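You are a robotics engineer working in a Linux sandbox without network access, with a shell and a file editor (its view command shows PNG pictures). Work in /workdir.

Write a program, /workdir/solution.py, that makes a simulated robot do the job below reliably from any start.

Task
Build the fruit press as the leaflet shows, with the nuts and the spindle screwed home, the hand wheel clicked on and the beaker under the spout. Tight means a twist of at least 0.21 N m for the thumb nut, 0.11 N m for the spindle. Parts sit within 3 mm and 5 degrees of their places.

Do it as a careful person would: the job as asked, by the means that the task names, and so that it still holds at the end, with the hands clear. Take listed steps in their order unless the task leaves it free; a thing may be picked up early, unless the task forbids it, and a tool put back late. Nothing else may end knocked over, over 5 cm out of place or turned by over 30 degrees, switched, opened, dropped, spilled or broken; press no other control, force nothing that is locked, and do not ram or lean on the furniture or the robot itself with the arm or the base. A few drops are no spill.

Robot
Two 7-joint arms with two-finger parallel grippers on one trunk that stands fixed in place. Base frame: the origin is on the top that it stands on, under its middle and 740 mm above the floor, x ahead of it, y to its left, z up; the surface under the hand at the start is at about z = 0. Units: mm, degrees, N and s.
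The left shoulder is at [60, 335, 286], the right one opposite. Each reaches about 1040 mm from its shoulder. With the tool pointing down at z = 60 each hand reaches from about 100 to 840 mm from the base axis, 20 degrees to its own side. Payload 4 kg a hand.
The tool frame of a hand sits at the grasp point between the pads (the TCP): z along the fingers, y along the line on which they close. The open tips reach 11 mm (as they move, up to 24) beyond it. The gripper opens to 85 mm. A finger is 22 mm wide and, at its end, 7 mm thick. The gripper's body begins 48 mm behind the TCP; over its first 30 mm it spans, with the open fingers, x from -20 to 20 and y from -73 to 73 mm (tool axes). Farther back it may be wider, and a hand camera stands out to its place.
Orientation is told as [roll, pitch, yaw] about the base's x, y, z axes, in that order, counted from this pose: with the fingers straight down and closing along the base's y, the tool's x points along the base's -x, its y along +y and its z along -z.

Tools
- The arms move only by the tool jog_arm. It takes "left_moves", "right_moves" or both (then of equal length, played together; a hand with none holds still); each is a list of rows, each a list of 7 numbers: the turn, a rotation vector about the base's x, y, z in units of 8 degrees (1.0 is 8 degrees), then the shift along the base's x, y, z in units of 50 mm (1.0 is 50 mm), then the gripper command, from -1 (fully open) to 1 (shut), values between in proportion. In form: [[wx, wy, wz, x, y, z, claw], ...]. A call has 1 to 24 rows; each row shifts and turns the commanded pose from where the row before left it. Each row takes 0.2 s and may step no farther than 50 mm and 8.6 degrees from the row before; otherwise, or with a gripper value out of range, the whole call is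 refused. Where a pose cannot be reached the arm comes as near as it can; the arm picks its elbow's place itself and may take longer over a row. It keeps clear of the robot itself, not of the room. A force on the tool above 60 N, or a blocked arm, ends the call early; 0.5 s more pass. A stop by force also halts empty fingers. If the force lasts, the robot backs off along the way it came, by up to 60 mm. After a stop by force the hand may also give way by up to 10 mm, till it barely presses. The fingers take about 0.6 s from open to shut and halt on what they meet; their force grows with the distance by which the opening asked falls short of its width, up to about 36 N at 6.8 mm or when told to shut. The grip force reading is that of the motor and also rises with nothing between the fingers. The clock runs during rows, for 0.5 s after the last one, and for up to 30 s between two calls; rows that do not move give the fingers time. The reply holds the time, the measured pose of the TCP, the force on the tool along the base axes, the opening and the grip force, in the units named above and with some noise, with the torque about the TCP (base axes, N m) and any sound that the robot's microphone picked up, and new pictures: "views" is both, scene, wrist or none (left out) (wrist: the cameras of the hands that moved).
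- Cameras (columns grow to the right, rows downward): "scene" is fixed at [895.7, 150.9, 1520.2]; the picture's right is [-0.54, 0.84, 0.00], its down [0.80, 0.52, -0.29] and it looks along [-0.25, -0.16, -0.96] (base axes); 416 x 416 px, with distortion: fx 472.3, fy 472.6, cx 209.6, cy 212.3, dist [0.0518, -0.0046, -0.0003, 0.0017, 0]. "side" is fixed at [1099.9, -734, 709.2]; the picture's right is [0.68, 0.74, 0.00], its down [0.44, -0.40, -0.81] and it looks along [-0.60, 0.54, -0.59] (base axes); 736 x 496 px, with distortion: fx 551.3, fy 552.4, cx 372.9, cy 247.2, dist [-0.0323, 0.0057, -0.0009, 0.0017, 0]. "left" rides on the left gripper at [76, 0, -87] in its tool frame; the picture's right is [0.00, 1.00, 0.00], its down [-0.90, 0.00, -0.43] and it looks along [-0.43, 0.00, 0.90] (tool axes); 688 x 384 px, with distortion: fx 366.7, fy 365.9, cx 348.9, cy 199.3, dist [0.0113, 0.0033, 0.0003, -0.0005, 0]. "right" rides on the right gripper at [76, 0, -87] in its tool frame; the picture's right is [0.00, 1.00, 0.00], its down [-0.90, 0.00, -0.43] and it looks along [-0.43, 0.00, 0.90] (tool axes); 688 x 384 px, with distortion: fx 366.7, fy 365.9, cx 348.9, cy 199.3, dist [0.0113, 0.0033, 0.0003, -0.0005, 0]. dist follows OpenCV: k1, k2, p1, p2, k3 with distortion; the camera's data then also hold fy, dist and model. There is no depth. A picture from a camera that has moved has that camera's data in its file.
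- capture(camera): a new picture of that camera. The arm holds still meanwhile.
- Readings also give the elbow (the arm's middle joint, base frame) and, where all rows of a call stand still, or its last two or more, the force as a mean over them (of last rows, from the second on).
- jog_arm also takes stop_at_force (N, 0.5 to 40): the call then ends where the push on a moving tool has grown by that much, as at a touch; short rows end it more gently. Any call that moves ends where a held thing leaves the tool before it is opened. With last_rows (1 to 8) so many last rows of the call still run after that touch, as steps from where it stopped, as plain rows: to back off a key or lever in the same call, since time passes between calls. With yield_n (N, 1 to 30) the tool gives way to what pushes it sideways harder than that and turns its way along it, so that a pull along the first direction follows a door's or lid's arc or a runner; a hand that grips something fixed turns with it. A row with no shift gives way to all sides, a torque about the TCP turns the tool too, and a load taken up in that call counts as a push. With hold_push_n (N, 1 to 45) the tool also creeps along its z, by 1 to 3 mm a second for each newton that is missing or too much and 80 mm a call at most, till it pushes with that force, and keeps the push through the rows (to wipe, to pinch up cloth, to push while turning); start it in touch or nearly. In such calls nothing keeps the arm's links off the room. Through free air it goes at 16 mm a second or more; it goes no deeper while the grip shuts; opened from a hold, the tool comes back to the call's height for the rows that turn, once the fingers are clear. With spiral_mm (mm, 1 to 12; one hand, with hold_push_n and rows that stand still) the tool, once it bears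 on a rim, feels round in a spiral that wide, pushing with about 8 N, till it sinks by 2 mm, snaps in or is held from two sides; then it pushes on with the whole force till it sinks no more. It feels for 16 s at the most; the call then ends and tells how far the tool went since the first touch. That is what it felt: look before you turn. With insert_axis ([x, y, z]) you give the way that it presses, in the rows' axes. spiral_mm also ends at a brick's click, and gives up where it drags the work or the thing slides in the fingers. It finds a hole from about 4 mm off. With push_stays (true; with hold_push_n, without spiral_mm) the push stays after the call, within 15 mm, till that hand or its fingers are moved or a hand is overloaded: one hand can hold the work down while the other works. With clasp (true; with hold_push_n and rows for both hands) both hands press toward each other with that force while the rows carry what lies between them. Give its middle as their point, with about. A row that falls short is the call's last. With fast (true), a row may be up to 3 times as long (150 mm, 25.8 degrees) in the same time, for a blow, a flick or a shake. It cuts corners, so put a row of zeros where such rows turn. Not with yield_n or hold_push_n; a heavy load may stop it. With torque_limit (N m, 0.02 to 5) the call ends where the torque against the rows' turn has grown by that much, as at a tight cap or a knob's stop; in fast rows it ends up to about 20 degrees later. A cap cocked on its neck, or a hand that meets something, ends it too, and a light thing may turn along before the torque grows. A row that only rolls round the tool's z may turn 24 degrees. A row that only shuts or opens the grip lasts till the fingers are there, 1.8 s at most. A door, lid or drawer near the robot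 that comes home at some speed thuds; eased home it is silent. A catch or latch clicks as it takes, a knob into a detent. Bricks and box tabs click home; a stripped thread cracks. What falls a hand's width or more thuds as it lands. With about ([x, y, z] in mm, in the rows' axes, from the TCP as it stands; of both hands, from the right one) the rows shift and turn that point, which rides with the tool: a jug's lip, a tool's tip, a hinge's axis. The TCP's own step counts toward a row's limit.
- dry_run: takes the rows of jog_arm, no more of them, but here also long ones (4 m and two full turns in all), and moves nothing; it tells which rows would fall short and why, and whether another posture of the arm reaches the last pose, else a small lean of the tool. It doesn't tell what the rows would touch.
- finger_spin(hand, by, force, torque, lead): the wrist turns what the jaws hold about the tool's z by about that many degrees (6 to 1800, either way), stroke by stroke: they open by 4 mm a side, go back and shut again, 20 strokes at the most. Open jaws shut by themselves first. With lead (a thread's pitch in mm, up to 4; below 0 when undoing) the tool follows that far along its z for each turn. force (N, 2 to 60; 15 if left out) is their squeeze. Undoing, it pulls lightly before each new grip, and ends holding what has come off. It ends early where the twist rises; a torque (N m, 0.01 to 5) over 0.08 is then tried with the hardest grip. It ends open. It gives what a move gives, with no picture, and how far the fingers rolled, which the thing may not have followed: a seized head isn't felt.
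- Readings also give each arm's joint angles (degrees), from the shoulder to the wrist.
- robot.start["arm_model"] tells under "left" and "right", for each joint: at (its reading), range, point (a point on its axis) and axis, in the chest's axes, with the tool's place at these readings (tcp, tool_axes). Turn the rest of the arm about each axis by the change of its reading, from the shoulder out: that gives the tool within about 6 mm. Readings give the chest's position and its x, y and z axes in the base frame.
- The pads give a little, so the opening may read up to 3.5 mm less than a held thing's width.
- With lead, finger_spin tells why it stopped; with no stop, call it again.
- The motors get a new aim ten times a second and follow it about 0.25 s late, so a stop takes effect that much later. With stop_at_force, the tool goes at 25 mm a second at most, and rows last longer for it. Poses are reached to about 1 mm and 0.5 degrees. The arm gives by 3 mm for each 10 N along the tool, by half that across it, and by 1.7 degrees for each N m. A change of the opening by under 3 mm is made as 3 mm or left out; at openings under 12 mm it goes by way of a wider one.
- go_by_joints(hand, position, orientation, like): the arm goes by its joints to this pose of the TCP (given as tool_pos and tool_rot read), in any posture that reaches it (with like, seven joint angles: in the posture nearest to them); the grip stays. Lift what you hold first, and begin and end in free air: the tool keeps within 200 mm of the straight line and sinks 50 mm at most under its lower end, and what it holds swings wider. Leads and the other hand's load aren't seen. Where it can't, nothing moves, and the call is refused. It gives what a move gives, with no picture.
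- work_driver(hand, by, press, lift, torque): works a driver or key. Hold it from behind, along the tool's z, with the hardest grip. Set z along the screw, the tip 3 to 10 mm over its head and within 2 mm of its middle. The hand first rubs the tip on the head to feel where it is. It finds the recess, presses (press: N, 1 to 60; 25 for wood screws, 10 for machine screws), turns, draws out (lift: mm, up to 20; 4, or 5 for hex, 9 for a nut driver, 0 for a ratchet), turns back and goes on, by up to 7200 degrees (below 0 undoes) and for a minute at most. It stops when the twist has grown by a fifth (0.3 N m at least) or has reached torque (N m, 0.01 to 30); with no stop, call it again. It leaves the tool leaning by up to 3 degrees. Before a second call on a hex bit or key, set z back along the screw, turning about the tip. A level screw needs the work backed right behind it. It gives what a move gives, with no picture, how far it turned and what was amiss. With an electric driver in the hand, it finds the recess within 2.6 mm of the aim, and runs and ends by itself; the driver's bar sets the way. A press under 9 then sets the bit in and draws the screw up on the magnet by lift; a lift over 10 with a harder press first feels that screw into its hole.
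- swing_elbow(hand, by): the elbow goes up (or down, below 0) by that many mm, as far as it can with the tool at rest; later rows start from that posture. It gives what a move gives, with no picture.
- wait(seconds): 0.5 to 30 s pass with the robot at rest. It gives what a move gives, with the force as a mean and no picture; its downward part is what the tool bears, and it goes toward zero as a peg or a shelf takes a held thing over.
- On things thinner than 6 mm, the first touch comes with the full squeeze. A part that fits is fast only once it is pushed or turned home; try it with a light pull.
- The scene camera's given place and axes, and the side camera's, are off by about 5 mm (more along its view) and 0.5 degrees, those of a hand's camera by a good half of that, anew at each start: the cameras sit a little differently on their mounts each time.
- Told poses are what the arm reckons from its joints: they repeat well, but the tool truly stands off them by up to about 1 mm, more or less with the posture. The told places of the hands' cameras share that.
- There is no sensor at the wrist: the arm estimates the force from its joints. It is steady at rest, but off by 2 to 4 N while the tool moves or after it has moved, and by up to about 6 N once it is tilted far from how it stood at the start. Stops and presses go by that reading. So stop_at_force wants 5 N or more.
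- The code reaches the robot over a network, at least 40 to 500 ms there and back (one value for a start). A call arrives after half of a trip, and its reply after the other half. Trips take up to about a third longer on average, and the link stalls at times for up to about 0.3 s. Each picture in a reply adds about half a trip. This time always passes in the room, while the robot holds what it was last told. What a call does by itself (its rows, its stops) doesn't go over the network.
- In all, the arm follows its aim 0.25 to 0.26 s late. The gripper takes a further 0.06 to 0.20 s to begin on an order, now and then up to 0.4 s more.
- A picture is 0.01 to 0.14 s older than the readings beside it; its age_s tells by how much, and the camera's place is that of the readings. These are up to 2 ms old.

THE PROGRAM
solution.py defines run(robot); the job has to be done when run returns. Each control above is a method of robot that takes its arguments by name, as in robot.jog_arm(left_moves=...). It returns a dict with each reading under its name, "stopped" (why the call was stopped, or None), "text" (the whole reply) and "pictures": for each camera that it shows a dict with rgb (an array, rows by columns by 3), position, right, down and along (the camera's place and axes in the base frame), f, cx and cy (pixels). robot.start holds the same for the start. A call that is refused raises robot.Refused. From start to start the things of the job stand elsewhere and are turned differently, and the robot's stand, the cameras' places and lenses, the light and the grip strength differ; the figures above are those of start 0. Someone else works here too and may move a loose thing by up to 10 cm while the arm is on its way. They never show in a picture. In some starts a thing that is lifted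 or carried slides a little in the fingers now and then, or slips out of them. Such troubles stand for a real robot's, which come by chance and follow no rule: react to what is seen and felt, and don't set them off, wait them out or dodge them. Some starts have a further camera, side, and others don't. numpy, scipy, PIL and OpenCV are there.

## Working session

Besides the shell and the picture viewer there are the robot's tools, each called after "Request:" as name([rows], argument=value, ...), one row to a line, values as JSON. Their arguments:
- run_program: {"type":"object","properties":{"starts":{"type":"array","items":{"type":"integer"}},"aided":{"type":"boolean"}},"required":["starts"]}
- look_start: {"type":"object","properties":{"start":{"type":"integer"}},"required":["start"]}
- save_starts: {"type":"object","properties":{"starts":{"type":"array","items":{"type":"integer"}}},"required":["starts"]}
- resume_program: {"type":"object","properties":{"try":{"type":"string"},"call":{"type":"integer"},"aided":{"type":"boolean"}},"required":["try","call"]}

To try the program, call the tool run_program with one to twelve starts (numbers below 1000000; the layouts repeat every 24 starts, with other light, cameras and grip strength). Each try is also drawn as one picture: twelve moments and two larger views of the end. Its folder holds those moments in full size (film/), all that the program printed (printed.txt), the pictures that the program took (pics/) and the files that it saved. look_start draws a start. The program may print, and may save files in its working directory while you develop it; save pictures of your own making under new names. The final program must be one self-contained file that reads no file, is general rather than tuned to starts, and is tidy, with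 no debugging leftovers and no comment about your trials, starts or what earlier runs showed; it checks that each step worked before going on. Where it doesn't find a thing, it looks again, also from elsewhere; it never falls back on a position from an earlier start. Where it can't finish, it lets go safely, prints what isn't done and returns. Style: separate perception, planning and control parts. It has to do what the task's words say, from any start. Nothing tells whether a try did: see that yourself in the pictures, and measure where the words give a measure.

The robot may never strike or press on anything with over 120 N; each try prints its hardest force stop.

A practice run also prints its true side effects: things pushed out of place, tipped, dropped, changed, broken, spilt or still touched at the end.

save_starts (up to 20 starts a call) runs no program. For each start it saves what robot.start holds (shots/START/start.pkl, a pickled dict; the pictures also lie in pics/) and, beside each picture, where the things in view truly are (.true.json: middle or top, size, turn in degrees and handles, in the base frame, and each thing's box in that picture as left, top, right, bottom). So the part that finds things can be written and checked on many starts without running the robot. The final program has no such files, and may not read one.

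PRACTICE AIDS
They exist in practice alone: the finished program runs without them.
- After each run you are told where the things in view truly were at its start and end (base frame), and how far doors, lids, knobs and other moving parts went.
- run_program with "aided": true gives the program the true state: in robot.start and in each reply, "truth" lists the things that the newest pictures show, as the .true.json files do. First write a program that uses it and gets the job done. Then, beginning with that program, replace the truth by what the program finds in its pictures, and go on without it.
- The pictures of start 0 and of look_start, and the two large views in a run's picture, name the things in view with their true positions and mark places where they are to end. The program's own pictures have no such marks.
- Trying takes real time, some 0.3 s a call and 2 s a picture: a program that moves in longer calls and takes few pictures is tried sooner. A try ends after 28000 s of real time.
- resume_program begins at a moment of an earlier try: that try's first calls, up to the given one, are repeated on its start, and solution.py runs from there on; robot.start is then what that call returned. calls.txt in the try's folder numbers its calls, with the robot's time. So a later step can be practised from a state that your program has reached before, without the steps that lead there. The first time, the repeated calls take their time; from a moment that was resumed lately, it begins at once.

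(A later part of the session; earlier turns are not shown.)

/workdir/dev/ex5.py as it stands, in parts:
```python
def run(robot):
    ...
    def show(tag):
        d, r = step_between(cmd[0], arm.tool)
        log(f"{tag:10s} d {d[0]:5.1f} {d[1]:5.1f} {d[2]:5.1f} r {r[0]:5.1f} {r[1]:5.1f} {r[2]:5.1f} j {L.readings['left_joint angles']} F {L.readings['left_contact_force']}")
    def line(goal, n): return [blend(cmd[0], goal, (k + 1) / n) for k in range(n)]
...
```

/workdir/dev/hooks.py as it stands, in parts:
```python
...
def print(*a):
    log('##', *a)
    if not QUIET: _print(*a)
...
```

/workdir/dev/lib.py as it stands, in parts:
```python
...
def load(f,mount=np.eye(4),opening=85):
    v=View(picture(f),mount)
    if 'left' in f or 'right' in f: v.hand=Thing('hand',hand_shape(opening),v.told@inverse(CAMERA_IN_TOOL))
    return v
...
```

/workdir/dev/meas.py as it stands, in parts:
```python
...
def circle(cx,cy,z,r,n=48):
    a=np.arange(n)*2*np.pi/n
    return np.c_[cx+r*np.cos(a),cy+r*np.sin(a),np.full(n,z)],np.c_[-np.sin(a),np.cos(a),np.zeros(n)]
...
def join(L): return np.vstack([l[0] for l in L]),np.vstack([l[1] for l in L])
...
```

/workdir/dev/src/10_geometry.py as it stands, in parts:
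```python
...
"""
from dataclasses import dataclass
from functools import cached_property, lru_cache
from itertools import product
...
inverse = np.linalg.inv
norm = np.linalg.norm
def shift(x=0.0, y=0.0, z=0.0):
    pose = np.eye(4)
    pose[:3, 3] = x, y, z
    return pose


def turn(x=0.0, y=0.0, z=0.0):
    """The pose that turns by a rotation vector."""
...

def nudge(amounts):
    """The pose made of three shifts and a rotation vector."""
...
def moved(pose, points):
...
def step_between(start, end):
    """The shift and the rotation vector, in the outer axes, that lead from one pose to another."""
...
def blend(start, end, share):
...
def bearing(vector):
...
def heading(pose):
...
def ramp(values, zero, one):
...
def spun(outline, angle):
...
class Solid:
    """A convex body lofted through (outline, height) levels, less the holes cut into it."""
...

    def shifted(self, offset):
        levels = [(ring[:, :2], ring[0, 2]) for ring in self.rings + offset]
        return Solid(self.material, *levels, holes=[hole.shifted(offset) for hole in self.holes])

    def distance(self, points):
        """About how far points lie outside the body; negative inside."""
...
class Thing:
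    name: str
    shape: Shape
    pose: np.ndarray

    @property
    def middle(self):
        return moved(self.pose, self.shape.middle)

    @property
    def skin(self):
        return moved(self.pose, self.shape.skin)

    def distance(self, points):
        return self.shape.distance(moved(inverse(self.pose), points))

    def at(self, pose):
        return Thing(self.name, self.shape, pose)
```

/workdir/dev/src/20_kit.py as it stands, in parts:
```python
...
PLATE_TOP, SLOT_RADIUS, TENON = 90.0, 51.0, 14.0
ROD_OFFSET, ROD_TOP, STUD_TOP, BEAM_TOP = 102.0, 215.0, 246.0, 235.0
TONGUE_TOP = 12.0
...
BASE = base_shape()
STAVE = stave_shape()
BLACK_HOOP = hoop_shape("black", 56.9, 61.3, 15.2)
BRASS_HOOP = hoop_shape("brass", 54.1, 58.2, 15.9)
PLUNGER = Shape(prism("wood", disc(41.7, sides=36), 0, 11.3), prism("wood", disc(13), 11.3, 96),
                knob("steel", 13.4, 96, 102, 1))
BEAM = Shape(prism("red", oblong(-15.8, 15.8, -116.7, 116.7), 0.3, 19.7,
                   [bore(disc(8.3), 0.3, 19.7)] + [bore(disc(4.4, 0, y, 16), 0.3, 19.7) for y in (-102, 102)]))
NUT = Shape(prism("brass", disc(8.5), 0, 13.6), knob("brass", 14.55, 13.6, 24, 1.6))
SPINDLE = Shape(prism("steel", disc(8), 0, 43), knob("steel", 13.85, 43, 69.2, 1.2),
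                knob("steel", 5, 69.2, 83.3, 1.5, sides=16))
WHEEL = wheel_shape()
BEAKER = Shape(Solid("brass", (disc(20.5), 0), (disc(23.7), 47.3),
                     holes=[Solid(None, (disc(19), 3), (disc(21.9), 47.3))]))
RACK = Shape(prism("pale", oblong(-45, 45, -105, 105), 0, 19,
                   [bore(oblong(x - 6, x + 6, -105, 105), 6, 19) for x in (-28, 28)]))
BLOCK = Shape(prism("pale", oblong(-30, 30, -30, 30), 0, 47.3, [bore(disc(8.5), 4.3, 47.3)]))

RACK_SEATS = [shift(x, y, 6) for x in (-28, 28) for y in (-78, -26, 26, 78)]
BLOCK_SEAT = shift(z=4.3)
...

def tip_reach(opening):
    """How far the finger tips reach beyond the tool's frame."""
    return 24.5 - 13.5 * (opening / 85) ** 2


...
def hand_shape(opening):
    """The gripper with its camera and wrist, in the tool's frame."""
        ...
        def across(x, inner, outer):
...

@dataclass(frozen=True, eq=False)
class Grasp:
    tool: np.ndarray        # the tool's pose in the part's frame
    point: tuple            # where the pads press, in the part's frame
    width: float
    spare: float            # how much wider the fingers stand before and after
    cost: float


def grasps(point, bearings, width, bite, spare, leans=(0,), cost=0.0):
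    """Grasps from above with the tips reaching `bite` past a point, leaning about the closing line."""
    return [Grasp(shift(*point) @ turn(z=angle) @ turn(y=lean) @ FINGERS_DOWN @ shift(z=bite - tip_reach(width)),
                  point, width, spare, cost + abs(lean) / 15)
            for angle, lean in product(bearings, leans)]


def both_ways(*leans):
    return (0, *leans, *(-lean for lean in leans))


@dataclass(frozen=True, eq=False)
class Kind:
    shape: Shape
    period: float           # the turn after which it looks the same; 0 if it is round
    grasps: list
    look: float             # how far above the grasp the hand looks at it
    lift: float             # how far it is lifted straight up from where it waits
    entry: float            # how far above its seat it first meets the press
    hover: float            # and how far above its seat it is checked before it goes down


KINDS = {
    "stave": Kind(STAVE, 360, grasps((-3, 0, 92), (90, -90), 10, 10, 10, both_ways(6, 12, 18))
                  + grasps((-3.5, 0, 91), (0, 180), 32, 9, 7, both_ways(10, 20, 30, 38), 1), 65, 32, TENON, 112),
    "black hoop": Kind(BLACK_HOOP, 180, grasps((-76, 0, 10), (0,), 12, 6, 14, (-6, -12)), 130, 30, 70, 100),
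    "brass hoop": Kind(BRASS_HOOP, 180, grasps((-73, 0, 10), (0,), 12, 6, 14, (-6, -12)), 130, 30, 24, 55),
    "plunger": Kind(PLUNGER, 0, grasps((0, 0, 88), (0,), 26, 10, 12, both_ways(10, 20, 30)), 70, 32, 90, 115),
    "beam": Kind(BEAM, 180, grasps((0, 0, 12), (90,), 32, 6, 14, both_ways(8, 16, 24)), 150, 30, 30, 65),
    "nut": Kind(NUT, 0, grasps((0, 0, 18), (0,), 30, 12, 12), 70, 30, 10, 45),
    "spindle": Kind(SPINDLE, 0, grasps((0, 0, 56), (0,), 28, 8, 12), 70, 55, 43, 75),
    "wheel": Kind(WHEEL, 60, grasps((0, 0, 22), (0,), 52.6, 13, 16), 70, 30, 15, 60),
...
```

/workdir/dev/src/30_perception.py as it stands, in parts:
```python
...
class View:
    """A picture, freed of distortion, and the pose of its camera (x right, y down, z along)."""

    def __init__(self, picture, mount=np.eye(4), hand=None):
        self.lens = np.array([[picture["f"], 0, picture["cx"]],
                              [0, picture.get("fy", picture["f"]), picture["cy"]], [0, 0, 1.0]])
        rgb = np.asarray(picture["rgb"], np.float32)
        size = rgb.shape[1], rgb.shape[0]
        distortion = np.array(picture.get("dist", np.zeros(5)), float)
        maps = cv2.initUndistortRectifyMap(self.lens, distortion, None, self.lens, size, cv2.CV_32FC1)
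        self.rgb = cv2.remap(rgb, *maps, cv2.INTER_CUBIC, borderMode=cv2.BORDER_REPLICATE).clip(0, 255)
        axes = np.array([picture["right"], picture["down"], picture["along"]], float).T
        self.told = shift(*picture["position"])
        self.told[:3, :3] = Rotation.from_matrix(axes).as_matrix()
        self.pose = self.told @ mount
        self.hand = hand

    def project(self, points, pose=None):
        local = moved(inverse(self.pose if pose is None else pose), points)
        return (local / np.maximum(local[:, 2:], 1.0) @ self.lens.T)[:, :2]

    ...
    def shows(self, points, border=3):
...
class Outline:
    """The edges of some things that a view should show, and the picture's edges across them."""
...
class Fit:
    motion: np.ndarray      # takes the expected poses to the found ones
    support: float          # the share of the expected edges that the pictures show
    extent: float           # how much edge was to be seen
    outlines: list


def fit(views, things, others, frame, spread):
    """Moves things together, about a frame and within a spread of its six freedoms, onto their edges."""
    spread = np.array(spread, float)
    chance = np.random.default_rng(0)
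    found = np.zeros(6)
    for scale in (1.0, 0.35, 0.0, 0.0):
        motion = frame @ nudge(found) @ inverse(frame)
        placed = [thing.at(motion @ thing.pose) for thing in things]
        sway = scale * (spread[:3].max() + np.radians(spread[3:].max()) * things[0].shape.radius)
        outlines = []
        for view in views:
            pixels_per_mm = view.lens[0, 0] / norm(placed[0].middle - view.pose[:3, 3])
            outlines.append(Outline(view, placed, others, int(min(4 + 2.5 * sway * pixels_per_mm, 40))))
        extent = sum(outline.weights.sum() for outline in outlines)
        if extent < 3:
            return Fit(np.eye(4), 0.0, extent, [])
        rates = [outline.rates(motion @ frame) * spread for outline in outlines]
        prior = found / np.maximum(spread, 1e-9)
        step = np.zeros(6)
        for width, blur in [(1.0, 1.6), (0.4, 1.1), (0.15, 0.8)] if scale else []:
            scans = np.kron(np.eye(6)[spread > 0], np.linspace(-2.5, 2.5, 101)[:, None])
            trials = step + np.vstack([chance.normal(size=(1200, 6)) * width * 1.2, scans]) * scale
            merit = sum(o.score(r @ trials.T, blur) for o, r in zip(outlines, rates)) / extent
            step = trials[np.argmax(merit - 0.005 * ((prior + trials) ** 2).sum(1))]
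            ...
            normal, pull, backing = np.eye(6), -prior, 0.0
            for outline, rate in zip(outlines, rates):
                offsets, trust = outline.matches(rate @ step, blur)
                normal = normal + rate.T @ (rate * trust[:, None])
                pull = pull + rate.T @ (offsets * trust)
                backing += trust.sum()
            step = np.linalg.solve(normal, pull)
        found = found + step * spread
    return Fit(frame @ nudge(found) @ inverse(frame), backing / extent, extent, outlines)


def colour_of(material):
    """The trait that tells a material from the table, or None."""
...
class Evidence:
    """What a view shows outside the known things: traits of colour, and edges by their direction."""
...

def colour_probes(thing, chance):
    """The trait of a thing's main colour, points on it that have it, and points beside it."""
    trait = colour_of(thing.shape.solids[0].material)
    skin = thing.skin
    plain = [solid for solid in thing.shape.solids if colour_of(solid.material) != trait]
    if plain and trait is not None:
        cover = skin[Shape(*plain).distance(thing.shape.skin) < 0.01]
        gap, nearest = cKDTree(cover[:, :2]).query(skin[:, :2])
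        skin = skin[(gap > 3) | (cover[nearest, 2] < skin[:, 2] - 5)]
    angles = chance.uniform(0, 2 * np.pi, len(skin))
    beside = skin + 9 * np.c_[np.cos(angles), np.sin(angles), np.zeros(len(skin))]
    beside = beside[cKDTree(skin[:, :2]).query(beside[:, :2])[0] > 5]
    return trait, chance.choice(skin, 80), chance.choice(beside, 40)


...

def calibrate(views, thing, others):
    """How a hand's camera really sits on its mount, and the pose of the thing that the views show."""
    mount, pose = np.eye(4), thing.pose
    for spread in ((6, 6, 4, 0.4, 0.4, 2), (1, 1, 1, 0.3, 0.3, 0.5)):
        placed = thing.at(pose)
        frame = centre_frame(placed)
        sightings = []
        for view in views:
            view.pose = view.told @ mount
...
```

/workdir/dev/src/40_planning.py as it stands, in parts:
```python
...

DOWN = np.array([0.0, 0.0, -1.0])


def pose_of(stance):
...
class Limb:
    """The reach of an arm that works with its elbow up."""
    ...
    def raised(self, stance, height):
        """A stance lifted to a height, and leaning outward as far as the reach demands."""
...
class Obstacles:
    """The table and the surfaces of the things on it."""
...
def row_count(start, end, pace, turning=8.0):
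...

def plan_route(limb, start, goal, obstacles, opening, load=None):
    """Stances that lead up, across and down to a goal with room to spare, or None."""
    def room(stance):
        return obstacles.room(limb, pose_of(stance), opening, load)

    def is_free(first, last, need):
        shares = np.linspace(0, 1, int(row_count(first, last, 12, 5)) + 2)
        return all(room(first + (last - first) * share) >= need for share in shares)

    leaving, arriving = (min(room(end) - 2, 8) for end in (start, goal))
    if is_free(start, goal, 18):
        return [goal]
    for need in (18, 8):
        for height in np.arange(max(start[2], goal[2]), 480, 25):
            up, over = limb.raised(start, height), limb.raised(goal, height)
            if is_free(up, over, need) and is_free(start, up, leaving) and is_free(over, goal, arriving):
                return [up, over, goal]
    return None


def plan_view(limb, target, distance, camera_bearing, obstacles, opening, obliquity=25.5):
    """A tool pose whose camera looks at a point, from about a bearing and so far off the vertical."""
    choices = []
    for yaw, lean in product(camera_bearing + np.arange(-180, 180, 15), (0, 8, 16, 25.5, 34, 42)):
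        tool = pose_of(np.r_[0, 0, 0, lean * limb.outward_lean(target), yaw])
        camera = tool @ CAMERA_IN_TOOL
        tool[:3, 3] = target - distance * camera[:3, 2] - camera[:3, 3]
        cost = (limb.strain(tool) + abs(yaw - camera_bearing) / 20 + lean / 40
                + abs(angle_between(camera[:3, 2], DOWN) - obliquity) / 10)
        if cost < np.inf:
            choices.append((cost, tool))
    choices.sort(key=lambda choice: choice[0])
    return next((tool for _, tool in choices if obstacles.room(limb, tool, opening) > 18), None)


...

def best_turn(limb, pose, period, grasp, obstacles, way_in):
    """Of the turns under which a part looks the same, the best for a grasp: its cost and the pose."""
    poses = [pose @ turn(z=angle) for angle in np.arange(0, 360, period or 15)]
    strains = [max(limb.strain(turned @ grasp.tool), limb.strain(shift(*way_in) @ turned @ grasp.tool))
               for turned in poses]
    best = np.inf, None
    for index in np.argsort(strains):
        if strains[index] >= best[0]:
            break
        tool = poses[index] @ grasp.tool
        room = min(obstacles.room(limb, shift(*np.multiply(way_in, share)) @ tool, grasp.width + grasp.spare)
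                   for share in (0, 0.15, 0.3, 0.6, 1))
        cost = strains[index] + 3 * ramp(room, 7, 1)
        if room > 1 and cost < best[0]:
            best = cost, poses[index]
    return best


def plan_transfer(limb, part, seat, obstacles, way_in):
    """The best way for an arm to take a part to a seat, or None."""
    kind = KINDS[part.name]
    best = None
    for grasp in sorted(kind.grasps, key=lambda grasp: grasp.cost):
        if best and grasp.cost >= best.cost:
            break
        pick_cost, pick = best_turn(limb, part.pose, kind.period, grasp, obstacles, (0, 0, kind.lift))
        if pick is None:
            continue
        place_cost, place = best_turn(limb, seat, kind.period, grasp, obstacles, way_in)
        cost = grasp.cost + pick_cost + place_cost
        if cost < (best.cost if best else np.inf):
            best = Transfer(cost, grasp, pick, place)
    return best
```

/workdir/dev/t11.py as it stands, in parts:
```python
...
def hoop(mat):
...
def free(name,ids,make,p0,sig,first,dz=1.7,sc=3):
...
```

```bash
cd /workdir/dev; cp -r src src_v1; python3 - <<'EOF'
import re
def sub(fn, a, b, n=1):
    s=open(fn).read(); assert s.count(a)>=1,(fn,a); open(fn,'w').write(s.replace(a,b,n))
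g='src/10_geometry.py'
sub(g,'from dataclasses import dataclass\n','from dataclasses import dataclass, replace\n')
sub(g,'''    def shifted(self, offset):
        levels = [(ring[:, :2], ring[0, 2]) for ring in self.rings + offset]
        return Solid(self.material, *levels, holes=[hole.shifted(offset) for hole in self.holes])

''','')
sub(g,'''    pose: np.ndarray

    @property
    def middle''','''    pose: np.ndarray
    host: "Thing" = None    # what it stands in, if it is not on the table
    lift: float = 30.0      # how far it has to go straight up to be free
    lost: bool = False

    @property
    def middle''')
sub(g,'''    def at(self, pose):
        return Thing(self.name, self.shape, pose)
''','''    def at(self, pose):
        return replace(self, pose=pose)


def carried(motion, things):
    return [thing.at(motion @ thing.pose) for thing in things]
''')
k='src/20_kit.py'
s=open(k).read()
a=s.index('RACK_SEATS = '); b=s.index('def tip_reach')
s=s[:a].rstrip('\n')+'\n\n\n'+s[b:]
a=s.index('@dataclass(frozen=True, eq=False)\nclass Kind')
s=s[:a]+'''@dataclass(frozen=True, eq=False)
class Kind:
    shape: Shape
    period: float           # the turn after which it looks the same; 0 if it is round
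    grasps: list = ()
    look: float = 70.0      # how far above the grasp the hand looks at it
    play: tuple = (1.5, 0.4, 2.5, 0.3, 0.6, 0.0)    # how it may lie off its grasp, in the tool's axes


KINDS = {
    "base": Kind(BASE, 360),
    "rack": Kind(RACK, 360),
    "block": Kind(BLOCK, 90),
    "stave": Kind(STAVE, 360, grasps((-3, 0, 92), (90, -90), 10, 10, 10, both_ways(6, 12, 16))
                  + grasps((-3.5, 0, 91), (0, 180), 32, 9, 7, both_ways(10, 20, 30, 38), 1),
                  65, (4, 0.4, 2.5, 0.4, 4, 0.6)),
    "black hoop": Kind(BLACK_HOOP, 180, grasps((-76, 0, 10), (0,), 12, 6, 14, (-6, -12)),
                       130, (2, 0.4, 3, 0.5, 4, 0.6)),
    "brass hoop": Kind(BRASS_HOOP, 180, grasps((-73, 0, 10), (0,), 12, 6, 14, (-6, -12)),
                       130, (2, 0.4, 3, 0.5, 4, 0.6)),
    "plunger": Kind(PLUNGER, 0, grasps((0, 0, 88), (0,), 26, 10, 12, both_ways(10, 20, 30)),
                    70, (1.5, 0.4, 2.5, 0.3, 1.5, 0)),
    "beam": Kind(BEAM, 180, grasps((0, 0, 12), (90,), 32, 6, 14, both_ways(8, 16, 24)),
                 150, (3, 0.4, 2.5, 0.3, 2, 0.5)),
    "nut": Kind(NUT, 0, grasps((0, 0, 18), (0,), 29.5, 12, 12)),
    "spindle": Kind(SPINDLE, 0, grasps((0, 0, 56), (0,), 28, 8, 12)),
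    "wheel": Kind(WHEEL, 60, grasps((0, 0, 22), (0,), 57.5, 13, 14), 70, (1.5, 0.4, 2.5, 0.3, 0.6, 2)),
    "beaker": Kind(BEAKER, 0, grasps((4, 0, 37), (0,), 45, 10, 12, (13, 17, 21, 25)),
                   70, (1.5, 0.4, 2.5, 0.3, 1.5, 0)),
}


@dataclass(frozen=True, eq=False)
class Seat:
    name: str               # of the part that belongs there
    pose: np.ndarray        # in the frame of its host
    entry: float            # how far above the seat the part first meets its host
    hover: float            # and how far above it the part is checked before it goes down
    aside: float = 0.0      # from how far along the host's x it is slid in
    pitch: float = 0.0      # of its thread
    thread: float = 0.0     # the length that is screwed in
    torque: float = 0.0     # asked for at the end, in N m
    clicks: bool = False


RACK_SEATS = [Seat("stave", shift(x, y, 6), 13, 32) for x in (-28, 28) for y in (-78, -26, 26, 78)]
BLOCK_SEAT = Seat("spindle", shift(z=4.3), 43, 55)
STEPS = [
    *(Seat("stave", turn(z=45 * k) @ shift(SLOT_RADIUS, 0, PLATE_TOP - TENON), TENON, 114)
      for k in (6, 2, 0, 4, 1, 7, 3, 5)),
    Seat("black hoop", shift(z=110), 70, 100),
    Seat("brass hoop", shift(z=154), 26, 55),
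    Seat("plunger", shift(z=PLATE_TOP), 90, 115),
    Seat("beam", shift(z=ROD_TOP), 31, 65),
    *(Seat("nut", shift(0, y, BEAM_TOP), 11, 45, pitch=1.25, thread=7.5, torque=0.7)
      for y in (-ROD_OFFSET, ROD_OFFSET)),
    Seat("spindle", shift(z=BEAM_TOP - 43), 43, 75, pitch=1.5, thread=9, torque=0.4),
    Seat("wheel", shift(z=BEAM_TOP + 26) @ turn(z=30), 15, 60, clicks=True),
    Seat("beaker", shift(107, 0, TONGUE_TOP), 0, 25, aside=24),
]
'''
open(k,'w').write(s)

p='src/30_perception.py'
sub(p,'''        motion = frame @ nudge(found) @ inverse(frame)
        placed = [thing.at(motion @ thing.pose) for thing in things]
''','''        motion = frame @ nudge(found) @ inverse(frame)
        placed = carried(motion, things)
''')
s=open(p).read()
a=s.index('def colour_probes'); b=s.index('def calibrate')
s=s[:a]+'''def colour_probes(things, chance):
    """The trait of the things' main colour, points on them that have it, and points beside them."""
    trait = colour_of(things[0].shape.solids[0].material)
    skin = np.vstack([thing.skin for thing in things])
    cover = [moved(thing.pose, solid.skin(4.0)) for thing in things for solid in thing.shape.solids
             if colour_of(solid.material) != trait]
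    if cover and trait is not None:
        cover = np.vstack(cover)
        gap, nearest = cKDTree(cover[:, :2]).query(skin[:, :2])
        skin = skin[(gap > 3) | (cover[nearest, 2] < skin[:, 2] - 5)]
    angles = chance.uniform(0, 2 * np.pi, len(skin))
    beside = skin + 9 * np.c_[np.cos(angles), np.sin(angles), np.zeros(len(skin))]
    beside = beside[cKDTree(skin[:, :2]).query(beside[:, :2])[0] > 5]
    return trait, chance.choice(skin, 80), chance.choice(beside, 40)


def edge_probes(things, chance):
    """Points on the edges that the things show from above, and the bearings across them."""
    above = View({"rgb": np.zeros((400, 400, 3)), "position": [*things[0].middle[:2], 3000], "f": 3000,
                  "cx": 200, "cy": 200, "right": [1, 0, 0], "down": [0, -1, 0], "along": [0, 0, -1]})
    outline = Outline(above, things, [], 1)
    chosen = chance.choice(len(outline.points), 100, p=outline.weights / outline.weights.sum())
    return outline.points[chosen], -bearing(outline.across[chosen].T)


def sweep(evidence, things, area, period, count):
    """The likeliest motions that shift and turn some things together within an area (x0, x1, y0, y1)."""
    cell = 2.5
    chance = np.random.default_rng(0)
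    middle = things[0].middle[:2]
    trait, inside, beside = colour_probes(things, chance)
    edges, bearings = edge_probes(things, chance)
    points = np.vstack([inside, beside, edges]) - [*middle, 0]
    share = 0.0 if trait is None else 0.4
    weights = np.r_[np.full(len(inside), share / len(inside)), np.full(len(beside), -0.8 * share / len(beside)),
                    np.full(len(edges), (1 - share) / len(edges))].astype(np.float32)
    heights = np.round(points[:, 2] / 3) * 3
    radius = norm(points[:, :2], axis=1).max()
    pad = int(radius / cell) + 2
    columns, rows = int((area[1] - area[0]) / cell), int((area[3] - area[2]) / cell)

    @lru_cache(maxsize=None)
    def plan(layer, height):
        origin = area[0] - pad * cell, area[2] - pad * cell
        return evidence.plan(layer, height, origin, cell, (columns + 2 * pad, rows + 2 * pad))

    best, best_angle = np.zeros((rows, columns), np.float32), np.zeros((rows, columns))
    for angle in np.arange(0, period, np.degrees(6 / radius)) if period else [0]:
        total = np.zeros_like(best)
        corners = np.round(spun(points[:, :2], angle) / cell).astype(int) + pad
        directions = np.round((bearings + angle) / 180 * evidence.DIRECTIONS) % evidence.DIRECTIONS
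        layers = np.r_[np.full(len(inside) + len(beside), trait or 0), 4 + directions].astype(int)
        for (column, row), layer, height, weight in zip(corners, layers, heights, weights):
            total += weight * plan(layer, height)[row:row + rows, column:column + columns]
        best_angle[total > best] = angle
        best = np.maximum(best, total)
    places = []
    while len(places) < count and best.max() > 0.15:
        row, column = np.unravel_index(best.argmax(), best.shape)
        place = shift(area[0] + column * cell, area[2] + row * cell) @ turn(z=best_angle[row, column])
        places.append((float(best[row, column]), place @ shift(*-middle)))
        cv2.circle(best, (int(column), int(row)), int(max(15, radius / 4) / cell), 0, -1)
    return places


def centre_frame(thing):
    return shift(*thing.middle) @ turn(z=heading(thing.pose))


def slide_fit(view, things, others, sway, period):
    """Fits things that stand on the table, within a few times `sway` of where they are thought to be."""
    spin = min(np.degrees(2 * sway / things[0].shape.radius), 9) if period else 0
    found = fit([view], things, others, centre_frame(things[0]), (sway, sway, view.doubt, 0, 0, spin))
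    found.motion[2, 3] = 0
    return found


def search(views, things, known, area, period):
    """The best match of things that stand together somewhere in an area: its merit and the motion there."""
    best = 0.0, None
    for view in views:
        for score, motion in sweep(Evidence(view, known), things, area, period, 3):
            if score < best[0] - 0.3:
                break
            found = slide_fit(view, carried(motion, things), known, 4, period)
            merit = (score + found.support) / 2
            if merit > best[0]:
                best = merit, found.motion @ motion
    return best


'''+s[b:]
s=s.replace('''    def __init__(self, picture, mount=np.eye(4), hand=None):''','''    def __init__(self, picture, mount=None, hand=None):''')
s=s.replace('''        self.pose = self.told @ mount
        self.hand = hand''','''        self.pose = self.told if mount is None else self.told @ mount
        self.doubt = 2.0 if mount is None else 0.0      # about the camera's height
        self.hand = hand''')
s=s.replace('''    def project(self, points, pose=None):
        local = moved(inverse(self.pose if pose is None else pose), points)''','''    def project(self, points):
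        local = moved(inverse(self.pose), points)''')
s=s.replace('''    extent: float           # how much edge was to be seen
    outlines: list
''','''    extent: float           # how much edge was to be seen

    @property
    def weight(self):
        """How much more edge speaks for the fit than against it."""
        return (self.support - 0.4) * self.extent
''').replace('return Fit(np.eye(4), 0.0, extent, [])','return Fit(np.eye(4), 0.0, extent)').replace('backing / extent, extent, outlines)','backing / extent, extent)')
s+='''

class Scene:
    """What is known of the things on the table."""

    AREA = 150, 900, -700, 850
    ON_TABLE = "base", "rack", "beam", "black hoop", "brass hoop", "plunger", "block", "beaker", "wheel", "nut", "nut"

    def __init__(self):
        self.things = [Thing(name, KINDS[name].shape, np.eye(4), lost=True) for name in self.ON_TABLE]
        for host, seats in (("rack", RACK_SEATS), ("block", [BLOCK_SEAT])):
            self.things += [Thing(seat.name, KINDS[seat.name].shape, seat.pose, self.named(host)[0], seat.hover)
                            for seat in seats]

    def named(self, name):
        return [thing for thing in self.things if thing.name == name]

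    def lost(self):
        return [thing for thing in self.things if thing.lost]

    def known(self, *without):
        return [thing for thing in self.things
                if not thing.lost and not (thing.host and thing.host.lost) and thing not in without]

    def group(self, thing):
        """A thing and all that stands in it."""
        return [thing] + [rider for rider in self.things if rider.host is thing and not rider.lost]

    def shove(self, thing, motion):
        for member in self.group(thing):
            member.pose = motion @ member.pose

    def track(self, view, thing, sway, need=0.42):
        """Places a thing on the table anew if the view shows it about where it was. Returns whether it does."""
        group = self.group(thing)
        steps = int(thing.shape.corners[:, 1].max() / 55) if thing.name == "beam" else 0
        starts = [thing.pose @ shift(y=35 * step) @ inverse(thing.pose) for step in range(-steps, steps + 1)]
        fits = [slide_fit(view, carried(start, group), self.known(*group), sway, self.period(thing))
                for start in starts]
        found, start = max(zip(fits, starts), key=lambda pair: pair[0].weight)
        if found.support < need or found.extent < 15:
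            return False
        self.shove(thing, found.motion @ start)
        return True

    def refine(self, view, part, frame, spread, need=0.33):
        """Places one part anew, in all six freedoms. Returns whether the view shows it."""
        found = fit([view], [part], self.known(part), frame, spread)
        if found.support >= need:
            part.pose = found.motion @ part.pose
        return found.support >= need

    def period(self, thing):
        return KINDS[thing.name].period

    def face(self, views, thing):
        """Gives a thing that looks much the same from both ends a half turn, if the views speak for it."""
        group = self.group(thing)
        half_turn = thing.pose @ turn(z=180) @ inverse(thing.pose)
        both = [[slide_fit(view, carried(start, group), self.known(*group), 4, 360) for view in views]
                for start in (np.eye(4), half_turn)]
        ahead, behind = (sum(found.weight for found in fits) for fits in both)
        if behind > ahead:
            self.shove(thing, max(both[1], key=lambda found: found.weight).motion @ half_turn)

    def find(self, views, thing):
        """Looks all over the table for a lost thing."""
        merit, motion = search(views, self.group(thing), self.known(), self.AREA, self.period(thing))
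        print("find", thing.name, round(merit, 2), None if motion is None else (motion @ thing.pose)[:2, 3].round())
        if merit > 0.5:
            self.shove(thing, motion)
            thing.lost = False
            if self.period(thing) == 360:
                self.face(views, thing)

    def update(self, views):
        """Checks that all things on the table are where they were, and looks for those that are not."""
        for thing in self.known():
            group = self.group(thing)
            showing = [view for view in views if Outline(view, group, self.known(*group), 1).weights.sum() > 15
                       and view.shows(moved(thing.pose, thing.shape.corners)).all()]
            if thing.host is None and showing:
                showing.sort(key=lambda view: norm(view.pose[:3, 3] - thing.middle))
                thing.lost = not any(self.track(view, thing, 4) for view in showing)
        for thing in self.lost():
            self.find(views, thing)
'''
open(p,'w').write(s)
EOF
```

```text
(no output)
```

```bash
cd /workdir/dev; python3 - <<'EOF'
def sub(fn, a, b, n=1):
    s=open(fn).read(); assert s.count(a)>=1,(fn,a); open(fn,'w').write(s.replace(a,b,n))
k='src/20_kit.py'
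sub(k,''', both_ways(10, 20, 30)),
                    70, (1.5, 0.4, 2.5, 0.3, 1.5, 0)),''',''', both_ways(10, 20, 30))),''')
sub(k,''' (13, 17, 21, 25)),
                   70, (1.5, 0.4, 2.5, 0.3, 1.5, 0)),''',''' (13, 17, 21, 25))),''')
p='src/40_planning.py'
s=open(p).read()
a=s.index('def plan_route'); b=s.index('def plan_view')
s=s[:a]+'''def plan_route(limb, start, goal, obstacles, opening, load=None):
    """Stances that lead up, across and down to a goal with room to spare, or None.

    A long way is gone above all that stands on the table, since loose things may have been moved.
    """
    corners = np.vstack([hand_shape(round(opening)).corners] + ([moved(load.pose, load.shape.corners)] if load else []))
    floor = CRUISE if norm(goal[:2] - start[:2]) > 60 else 0

    def room(stance):
        return obstacles.room(limb, pose_of(stance), opening, load)

    def is_free(first, last, need, lowest=-np.inf):
        shares = np.linspace(0, 1, int(row_count(first, last, 12, 5)) + 2)
        return (all(moved(pose_of(end), corners)[:, 2].min() >= lowest for end in (first, last))
                and all(room(first + (last - first) * share) >= need for share in shares))

    leaving, arriving = (min(room(end) - 2, 8) for end in (start, goal))
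    if is_free(start, goal, 18, floor):
        return [goal]
    for need in (18, 8):
        for height in np.arange(max(start[2], goal[2]), 520, 20):
            up, over = limb.raised(start, height), limb.raised(goal, height)
            if is_free(up, over, need, floor) and is_free(start, up, leaving) and is_free(over, goal, arriving):
                return [up, over, goal]
    return None


'''+s[b:]
s=s.replace('''DOWN = np.array([0.0, 0.0, -1.0])
''','''DOWN = np.array([0.0, 0.0, -1.0])
CRUISE = 125.0
''')
a=s.index('@dataclass\nclass Transfer'); b=s.index('def best_turn')
s=s[:a]+'''@dataclass
class Transfer:
    cost: float
    part: Thing
    grasp: Grasp
    pick: np.ndarray        # the part's pose where it is taken, turned to suit the grasp
    host: Thing
    seat: Seat              # turned to suit the grasp as well

    def target(self, height=0.0, aside=0.0):
        """The part's pose at its seat, or above and beside it."""
        return shift(z=height) @ (self.host.pose if self.host else np.eye(4)) @ shift(aside) @ self.seat.pose


'''+s[b:]
a=s.index('def plan_transfer')
s=s[:a]+'''def plan_transfer(limb, part, host, seat, obstacles):
    """The best way for an arm to take a part to a seat, or None."""
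    kind = KINDS[part.name]
    way_in = host.pose[:3, :3] @ [seat.aside, 0, 4 if seat.aside else seat.hover]
    best = None
    for grasp in sorted(kind.grasps, key=lambda grasp: grasp.cost):
        if best and grasp.cost >= best.cost:
            break
        pick_cost, pick = best_turn(limb, part.pose, kind.period, grasp, obstacles, (0, 0, part.lift))
        if pick is None:
            continue
        place_cost, place = best_turn(limb, host.pose @ seat.pose, kind.period, grasp, obstacles, way_in)
        cost = grasp.cost + pick_cost + place_cost
        if cost < (best.cost if best else np.inf):
            best = Transfer(cost, part, grasp, pick, host, replace(seat, pose=inverse(host.pose) @ place))
    return best
'''
open(p,'w').write(s)
EOF
cat > src/50_control.py <<'EOF'
# ======================================================================================
# Control: the arms' moves, grips and pictures.
# ======================================================================================

class Trouble(Exception):
    """A step did not go as it should."""


class Link:
    """The robot and its latest readings."""

    def __init__(self, robot):
        self.robot = robot
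        self.readings = dict(robot.start)
        self.heard = ""

    def call(self, control, **arguments):
        try:
            reply = getattr(self.robot, control)(**arguments)
        except self.robot.Refused as refusal:
            raise Trouble(f"{control} was refused: {refusal}") from refusal
        self.readings.update(reply)
        self.heard += "".join(line for line in reply["text"].splitlines() if line.startswith("heard"))
        return reply

    def view(self, camera):
        return View(self.call("capture", camera=camera)["pictures"][camera])


def eased(start, goal, pace):
    """Poses, one to a row, on the straight way between two stances; a quick move eases in and out."""
    count = int(np.ceil(row_count(start, goal, pace) - 1e-6))
    ease = [1 / 3, 2 / 3] if pace > 10 and row_count(start, goal, 12, 3) > 1 else []
    speeds = np.array(ease + [1.0] * max(count - len(ease), 0 if ease else 1) + ease[::-1])
    return [pose_of(start + (goal - start) * share) for share in np.cumsum(speeds) / speeds.sum()]


class Arm:
    MAX_ROWS = 24

    def __init__(self, link, side):
        self.link, self.side = link, side
        self.sign = 1 if side == "left" else -1
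        self.limb = Limb(np.add(link.readings["chest position"], [60, 335 * self.sign, 0]))
        self.mount = None       # how its camera sits, once that is measured
        self.asked = 85.0
        self.load = None        # the held part, posed in the tool's frame
        self.aim = self.yaw = None
        self.take_bearings()

    def reading(self, name):
        return np.array(self.link.readings[f"{self.side}_{name}"], float)

    @property
    def tool(self):
        pose = shift(*self.reading("tool_pos"))
        pose[:3, :3] = Rotation.from_euler("xyz", self.reading("tool_rot"), degrees=True).as_matrix()
        return pose @ turn(y=180)

    @property
    def stance(self):
        return self.stance_of(self.aim)

    @property
    def opening(self):
        return float(self.reading("grip_width"))

    def stance_of(self, tool):
        """The stance of a pose near the present one."""
        return self.limb.stance(tool, self.yaw)

    def take_bearings(self):
        """Reads off where the tool is and how far the wrist is wound up."""
        self.aim = self.tool
        self.yaw = bearing(self.aim[:3, 3] - self.limb.shoulder) - self.sign * self.reading("joint angles")[6]

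    def jog(self, steps, **options):
        """Sends shifts and turns as rows. Returns why the arm was stopped, or None."""
        rows = [[*(rotation / 8 * min(1, 8.55 / max(norm(rotation), 1e-9))),
                 *(offset / 50 * min(1, 49.8 / max(norm(offset), 1e-9))), 1 - 2 * self.asked / 85]
                for offset, rotation in steps]
        return self.link.call("jog_arm", **{f"{self.side}_moves": np.round(rows, 5).tolist()}, **options)["stopped"]

    def hold(self, rows=1, **options):
        return self.jog([(np.zeros(3), np.zeros(3))] * rows, **options)

    def follow(self, poses, **options):
        """Goes through poses, one to a row. Returns why the arm was stopped, or None.

        Part of what the arm misses a pose by is chance, so the next move makes up for only part of it.
        """
        for first in range(0, len(poses), self.MAX_ROWS):
            chain = [self.aim] + poses[first:first + self.MAX_ROWS]
            stopped = self.jog([step_between(a, b) for a, b in zip(chain, chain[1:])], **options)
            reached = np.argmin([row_count(self.limb.stance(pose), self.limb.stance(self.tool), 45)
                                 for pose in chain]) if stopped else len(chain) - 1
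            for pose in chain[:reached + 1]:
                self.yaw = self.stance_of(pose)[5]
            self.aim = self.tool if stopped else chain[-1]
            if stopped:
                return stopped
        miss = norm(self.aim[:3, 3] - self.tool[:3, 3])
        self.aim = blend(self.aim, self.tool, 0.55 + 0.45 * ramp(miss, 1.2, 4))
        return None

    def sail(self, stances, pace=45.0):
        """Goes through free air, straight from each stance to the next."""
        poses = []
        for start, goal in zip([self.stance] + stances, stances):
            if goal is stances[-1] or row_count(start, goal, 2, 1) > 1:
                poses += poses[-1:] + eased(start, goal, pace)
        stopped = self.follow(poses)
        if stopped:
            raise Trouble(f"the {self.side} arm was stopped: {stopped}")

    def move(self, tool, pace=45.0):
        self.sail([self.stance_of(tool)], pace)

    def rise(self, height, pace=45.0):
        self.move(shift(z=height) @ self.aim, pace)

    def settle(self, tool, tolerance=0.7):
        """Makes up for what the last move missed a pose by."""
        for allowed in (tolerance, 1.5 * tolerance, 2.5 * tolerance):
            if norm(self.tool[:2, 3] - tool[:2, 3]) > allowed:
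                self.move(tool)
        if norm(self.tool[:3, 3] - tool[:3, 3]) > 5:
            raise Trouble(f"the {self.side} arm does not get to where it is sent")

    def feel(self, tool, force, pace):
        """Goes slowly toward a pose until it is there or pushes with a force. Returns whether it does push."""
        stopped = self.follow(eased(self.stance, self.stance_of(tool), pace), stop_at_force=force)
        if stopped and "force" not in stopped:
            raise Trouble(f"the {self.side} arm was stopped: {stopped}")
        return bool(stopped)

    def grope(self, reach, force):
        """Feels round for a hole under the held part."""
        self.hold(2, hold_push_n=force, spiral_mm=reach, insert_axis=list(DOWN))
        self.aim = shift(z=-0.6 * max(self.reading("contact_force")[2], 0)) @ self.tool

    def spin(self, angle, pitch, torque=None):
        """Turns what is between the jaws. Returns how far the fingers rolled, and whether the twist rose."""
        options = {"torque": torque} if torque else {"force": 40}
        reply = self.link.call("finger_spin", hand=self.side, by=angle, lead=pitch * np.sign(angle), **options)
        self.take_bearings()
        self.asked = self.opening
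        return abs(reply.get("fingers rolled", 0.0)), bool(reply["stopped"])

    def travel(self, tool, obstacles):
        """Goes to a pose by a route that keeps clear of the obstacles."""
        route = plan_route(self.limb, self.stance, self.limb.stance(tool), obstacles,
                           max(self.opening, self.asked), self.load)
        if route is None:
            raise Trouble(f"the {self.side} arm has no free route")
        self.sail(route)

    def grip(self, opening):
        self.asked = float(np.clip(opening, 0, 85))
        self.hold()

    def look(self):
        self.hold(views="wrist")
        hand = Thing("hand", hand_shape(round(self.opening)), self.tool)
        return View(self.link.readings["pictures"][self.side], self.mount, hand)
EOF
cat > src/60_job.py <<'EOF'
# ======================================================================================
# The job: the leaflet's steps in their order.
# ======================================================================================

class Job:
    ATTEMPTS = 7

    def __init__(self, robot):
        self.link = Link(robot)
        self.arms = [Arm(self.link, side) for side in ("left", "right")]
        self.scene = Scene()
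        self.base, self.rack = self.scene.named("base")[0], self.scene.named("rack")[0]
        self.built = []
        self.active = None      # the arm that is out over the table

    def obstacles(self, *without):
        return Obstacles(self.scene.known(*without))

    def nearest_arm(self, point):
        return min(self.arms, key=lambda arm: norm(arm.limb.shoulder[:2] - point[:2]))

    def park(self, arm):
        arm.travel(pose_of(np.r_[arm.limb.shoulder[:2] + [330, 120 * arm.sign], 400, 0, 0, 0]), self.obstacles())

    def use(self, arm):
        if self.active not in (None, arm):
            self.park(self.active)
        self.active = arm

    # ---- Looking

    def view_from(self, arms, target, distance, camera_bearing, obliquity=25.5):
        """A picture of a point, taken by the first of some arms that can; None if none can."""
        for arm in arms:
            tool = plan_view(arm.limb, np.array(target), distance, camera_bearing, self.obstacles(),
                             max(arm.opening, arm.asked), obliquity)
            if tool is not None:
                self.use(arm)
                arm.travel(tool, self.obstacles())
                return arm.look()
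        return None

    def begin(self):
        """Takes both hands out of the way and finds the press."""
        for arm in self.arms:
            arm.sail([arm.limb.raised(arm.stance, 400)])
            self.park(arm)
        self.scene.find([self.link.view("scene")], self.base)
        for y in (0, 300, -300, 600, -600):
            if self.base.lost:
                view = self.view_from([self.nearest_arm([550, y])], [550, y, 0], 560, 0, 0)
                self.scene.find([view] if view else [], self.base)
        if self.base.lost:
            raise Trouble("the press is not to be found")

    def survey(self):
        """Looks over the table round the press, from more and more places, until nothing is lost."""
        views = []
        for x, y, side in ((50, -280, 0), (50, 280, 0), (150, 0, 0), (-60, 380, 90), (-60, -380, -90), (-120, 0, 0)):
            target = moved(self.base.pose, [x, y, 0])
            arms = sorted(self.arms, key=lambda arm: norm(arm.limb.shoulder - target) - 300 * (arm.mount is not None))
            view = self.view_from(arms, target, 560, heading(self.base.pose) + side, 0)
            views += [view] if view else []
            if len(views) >= 2:
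                self.scene.update(views)
                if not self.scene.lost():
                    return
        raise Trouble(f"the {self.scene.lost()[0].name} is not to be found")

    def calibrate(self, arm):
        """Measures how an arm's camera sits, by looking at one thing from all sides."""
        if arm.mount is not None:
            return
        arm.grip(85)
        hoops = [hoop for hoop in self.scene.known() if "hoop" in hoop.name and not hoop.host]
        thing = min([self.base] + hoops, key=lambda thing: abs(norm((thing.middle - arm.limb.shoulder)[:2]) - 450)
                    - 80 * (thing is self.base))
        target = moved(thing.pose, [0, 0, min(thing.shape.middle[2], PLATE_TOP)])
        distance, outward = 330 if thing is self.base else 230, bearing(target - arm.limb.shoulder)
        views = [self.view_from([arm], target, distance * scale, outward + roll, obliquity) for roll, scale, obliquity
                 in ((0, 1.5, 0), (45, 1, 25.5), (135, 1, 25.5), (-135, 1, 25.5), (-45, 1, 25.5))]
        found = calibrate([view for view in views if view], thing, self.scene.known(thing))
        if found is None:
            thing.lost = True
            raise Trouble(f"the {thing.name} is not where it was")
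        arm.mount = found[0]
        self.scene.shove(thing, found[1] @ inverse(thing.pose))

    def check_on(self, view, thing, sway):
        if not self.scene.track(view, thing, sway, 0.33 if thing is self.base else 0.42):
            thing.lost = True
            raise Trouble(f"the {thing.name} is not where it was")

    def spot(self, view, part, sway):
        """Places a part that is about to be taken."""
        self.check_on(view, part.host or part, sway)
        spin = 1 if KINDS[part.name].period else 0
        if part.host and not self.scene.refine(view, part, centre_frame(part), (0.7, sway, 0.3, 0.3, 0.3, spin), 0.3):
            self.scene.lose(part)
            raise Trouble(f"the {part.name} is not where it was")

    def sight(self, arm, plan, doubt):
        """Places the held part in the hand, and the thing that it is to go into."""
        view, part = arm.look(), plan.part
        part.pose = view.hand.pose @ arm.load.pose
        frame = view.hand.pose.copy()
        frame[:3, 3] = moved(part.pose, plan.grasp.point)
        play = np.array(KINDS[part.name].play)
        if not any(self.scene.refine(view, part, frame, play * [scale, 1, scale, 1, scale, 1], need)
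                   for scale, need in ((doubt, 0.5), (3 * doubt, 0.35))):
            raise Trouble(f"the {part.name} is not held as it should be")
        arm.load.pose = inverse(view.hand.pose) @ part.pose
        if plan.host:
            self.check_on(view, plan.host, 1.5)

    # ---- Handling

    def fetch(self, arm, plan):
        """Takes a part and lifts it free."""
        part, grasp = plan.part, plan.grasp
        part.pose = plan.pick
        self.use(arm)
        arm.asked = min(grasp.width + grasp.spare + 20, 85)
        stance = arm.limb.stance(part.pose @ grasp.tool)
        arm.travel(pose_of(arm.limb.raised(stance, stance[2] + KINDS[part.name].look)), self.obstacles())
        self.spot(arm.look(), part, 5)
        offset, rotation = step_between(plan.pick, part.pose)
        if norm(offset) > 15 or norm(rotation) > 15:
            raise Trouble(f"the {part.name} has been moved")
        arm.asked = grasp.width + grasp.spare
        above = moved(part.pose, part.shape.corners)[:, 2].max() - moved(part.pose, grasp.point)[2] + 20
        arm.move(shift(z=above) @ part.pose @ grasp.tool)
        self.spot(arm.look(), part, 2)
        arm.settle(shift(z=above) @ part.pose @ grasp.tool, 1.2)
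        if arm.feel(part.pose @ grasp.tool, 9, 5):
            arm.rise(above, 10)
            raise Trouble(f"the fingers met something at the {part.name}")
        arm.grip(0)
        print("grip", part.name, arm.opening)
        if abs(arm.opening - grasp.width) > 3.5:
            arm.grip(grasp.width + grasp.spare + 10)
            arm.rise(above, 10)
            raise Trouble(f"the fingers missed the {part.name}")
        arm.load = replace(part, pose=inverse(arm.tool) @ part.pose)
        arm.load.pose[1, 3] = inverse(grasp.tool)[1, 3]
        part.host = None
        arm.rise(part.lift, 8)

    def insert(self, arm, plan):
        """Brings the held part to its seat, or to where its thread or catch begins."""
        seat = plan.seat
        stop = seat.thread + 3 * seat.clicks

        def tool_at(height, aside=0.0):
            return plan.target(height, aside) @ inverse(arm.load.pose)

        def short():
            return (arm.tool @ arm.load.pose)[2, 3] - plan.target(stop)[2, 3]

        for attempt in range(4):
            arm.travel(tool_at(seat.hover, seat.aside), self.obstacles(plan.part))
            self.sight(arm, plan, 1 + min(attempt, 1))
            arm.sail([arm.stance_of(tool_at(height, seat.aside)) for height in (seat.hover - 4, seat.entry + 5)], 25)
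            if seat.aside and arm.feel(tool_at(5), 8, 4):
                arm.move(tool_at(seat.hover, seat.aside + 6), 8)
                continue
            arm.settle(tool_at(seat.entry + 5))
            touched = seat.entry > stop + 25 and arm.feel(tool_at(stop + 6), 9, 5)
            touched = arm.feel(tool_at(stop - 3), 7, 2) or touched
            print("touched", touched, round(short(), 1))
            if short() > 1.5:
                arm.feel(tool_at(stop - 9), 13, 2.5)
                print("pushed", round(short(), 1))
            allowed = min(3.5, (seat.entry - stop) * 0.6) if seat.entry else 3.5
            if short() > allowed and attempt and seat.entry:
                arm.grope(3, 12)
                print("groped", round(short(), 1))
            if short() <= allowed:
                return
            arm.rise(max(seat.entry + 8 - stop - short(), 8), 8)
            arm.move(tool_at(seat.entry + 8, seat.aside), 8)
        raise Trouble(f"the {seat.name} does not go into its place")

    def screw(self, arm, plan):
        """Screws the held part home. Backs it out again if it jams on the way."""
        seat = plan.seat
        needed = seat.thread / seat.pitch * 360
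        arm.load, plan.part.pose, plan.part.host = None, plan.target(seat.thread), plan.host
        turned, jams = 0.0, 0
        while turned < needed + 1500 and jams < 3:
            rolled, risen = arm.spin(1800 if turned else 480, seat.pitch, 0.3)
            turned += max(rolled, 1)
            if risen and turned > needed - 600:
                arm.spin(40, seat.pitch, seat.torque)
                return
            jams += risen
            if turned < 600:
                centred = plan.target(seat.thread - turned / 360 * seat.pitch) @ plan.grasp.tool
                arm.sail([np.r_[centred[:3, 3], 0, 0, arm.stance[5]]], 5)
        raise Trouble(f"the {seat.name} does not screw home")

    def click(self, arm, plan):
        """Presses the held part on until its catch takes."""
        self.link.heard = ""
        for force in (30, 38):
            arm.feel(shift(z=-0.8 * force) @ arm.tool, force, 3)
            arm.aim = shift(z=-0.6 * max(arm.reading("contact_force")[2], 0)) @ arm.tool
            if "snap" in self.link.heard or "click" in self.link.heard:
                arm.move(arm.tool, 5)
                return
        raise Trouble(f"the {plan.seat.name} does not click on")

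    def release(self, arm, plan):
        """Lets go of a part, and checks that it stands in its seat."""
        part, seat, kind = plan.part, plan.seat, KINDS[plan.part.name]
        arm.load = None
        part.pose, part.host, part.lift = plan.target(), plan.host, seat.hover
        arm.grip(plan.grasp.width + plan.grasp.spare)
        away = plan.target(max(seat.entry, 30), 1.25 * seat.aside)[:3, 3] - part.pose[:3, 3]
        arm.move(shift(*away) @ arm.aim, 15)
        arm.sail([arm.limb.raised(arm.stance, (part.pose @ plan.grasp.tool)[2, 3] + kind.look)])
        if not self.scene.refine(arm.look(), part, centre_frame(part), (2, 2, 2, 1.5, 1.5, 1.5 * bool(kind.period))):
            self.scene.lose(part)
            raise Trouble(f"the {part.name} is not to be seen in its place")
        offset, rotation = step_between(plan.target() @ shift(*part.shape.middle), part.pose @ shift(*part.shape.middle))
        print("seated", part.name, offset.round(1), rotation.round(1))
        if norm(offset * [1, 1, 0.7]) > 4 or norm(rotation) > 4.5:
            raise Trouble(f"the {part.name} does not sit right")
        part.pose = plan.target()

    def transfer(self, arm, plan):
        print("PLAN", plan.part.name, arm.side, round(plan.cost, 2), plan.grasp.width, plan.grasp.cost)
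        self.fetch(arm, plan)
        origin = replace(plan, host=arm.load.host, seat=Seat(
            plan.part.name, inverse(arm.load.host.pose if arm.load.host else np.eye(4)) @ self.taken_at,
            plan.part.lift - 15, plan.part.lift))
        self.insert(arm, plan)
        if plan.seat.thread:
            self.screw(arm, plan)
        if plan.seat.clicks:
            self.click(arm, plan)
        self.release(arm, plan)

    # ---- Deciding

    def best_plan(self, arms, parts, host, seat):
        """The arm and the plan that bring one of some parts to a seat most easily, or None."""
        choices = [(arm, plan_transfer(arm.limb, part, host, seat, self.obstacles(part)))
                   for arm, part in product(arms, parts)]
        return min((choice for choice in choices if choice[1]), default=None,
                   key=lambda choice: choice[1].cost + 2 * (choice[0].mount is None))

    def choose(self, seat):
        """The next transfer: of a part to its seat, or of a stave to where the building arm can take it."""
        builder = self.nearest_arm(self.base.middle)
        self.calibrate(builder)
        parts = [part for part in self.scene.known(*self.built) if part.name == seat.name]
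        for part in sorted(parts, key=lambda part: -norm(part.middle - builder.limb.shoulder)):
            choice = self.best_plan([builder] if seat.name == "stave" else self.arms, [part], self.base, seat)
            if choice:
                return choice
        for spot in sorted(RACK_SEATS, key=lambda spot: norm((self.rack.pose @ spot.pose)[:3, 3] - builder.limb.shoulder)):
            standing = Thing(spot.name, STAVE, self.rack.pose @ spot.pose, self.rack, spot.hover)
            if seat.name == "stave" and all(norm(part.middle - standing.middle) > 40 for part in parts):
                choice = (self.best_plan([builder], [standing], self.base, seat)
                          and self.best_plan(self.arms, parts, self.rack, spot))
                if choice:
                    return choice
        raise Trouble(f"no arm can take the {seat.name} to its place")

    def recover(self):
        """Empties and raises the hand after a trouble."""
        arm = self.active
        if arm.load:
            part = self.held
            if arm.opening < 3:
                arm.load = None
                self.scene.lose(part)
            else:
                raise Trouble("still holding")
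        arm.grip(min(arm.opening + 12, 85))
        arm.sail([arm.limb.raised(arm.stance, arm.stance[2] + 60)], 20)

    def install(self, seat):
        for _ in range(self.ATTEMPTS):
            try:
                if self.scene.lost():
                    self.survey()
                arm, plan = self.choose(seat)
                self.calibrate(arm)
                self.held = plan.part
                self.transfer(arm, plan)
                if plan.host is self.base:
                    self.built.append(plan.part)
                    return
            except Trouble as trouble:
                print(f"Trying again, as {trouble}.")
                self.recover()
        raise Trouble(f"the {seat.name} could not be put in its place")

    def run(self):
        if self.base.lost:
            self.begin()
        for seat in STEPS[len(self.built):]:
            self.install(seat)
        self.park(self.active)


def run(robot):
    Job(robot).run()
EOF
python3 - <<'EOF'
def sub(fn, a, b, n=1):
    s=open(fn).read(); assert s.count(a)>=1,(fn,a); open(fn,'w').write(s.replace(a,b,n))
sub('/workdir/dev/src/30_perception.py','''    def shove(self, thing, motion):''','''    def lose(self, part):
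        """Takes a part for lost: it may be anywhere on the table."""
        part.pose, part.host, part.lift, part.lost = np.eye(4), None, 30.0, True

    def shove(self, thing, motion):''')
EOF
```

```text
(no output)
```

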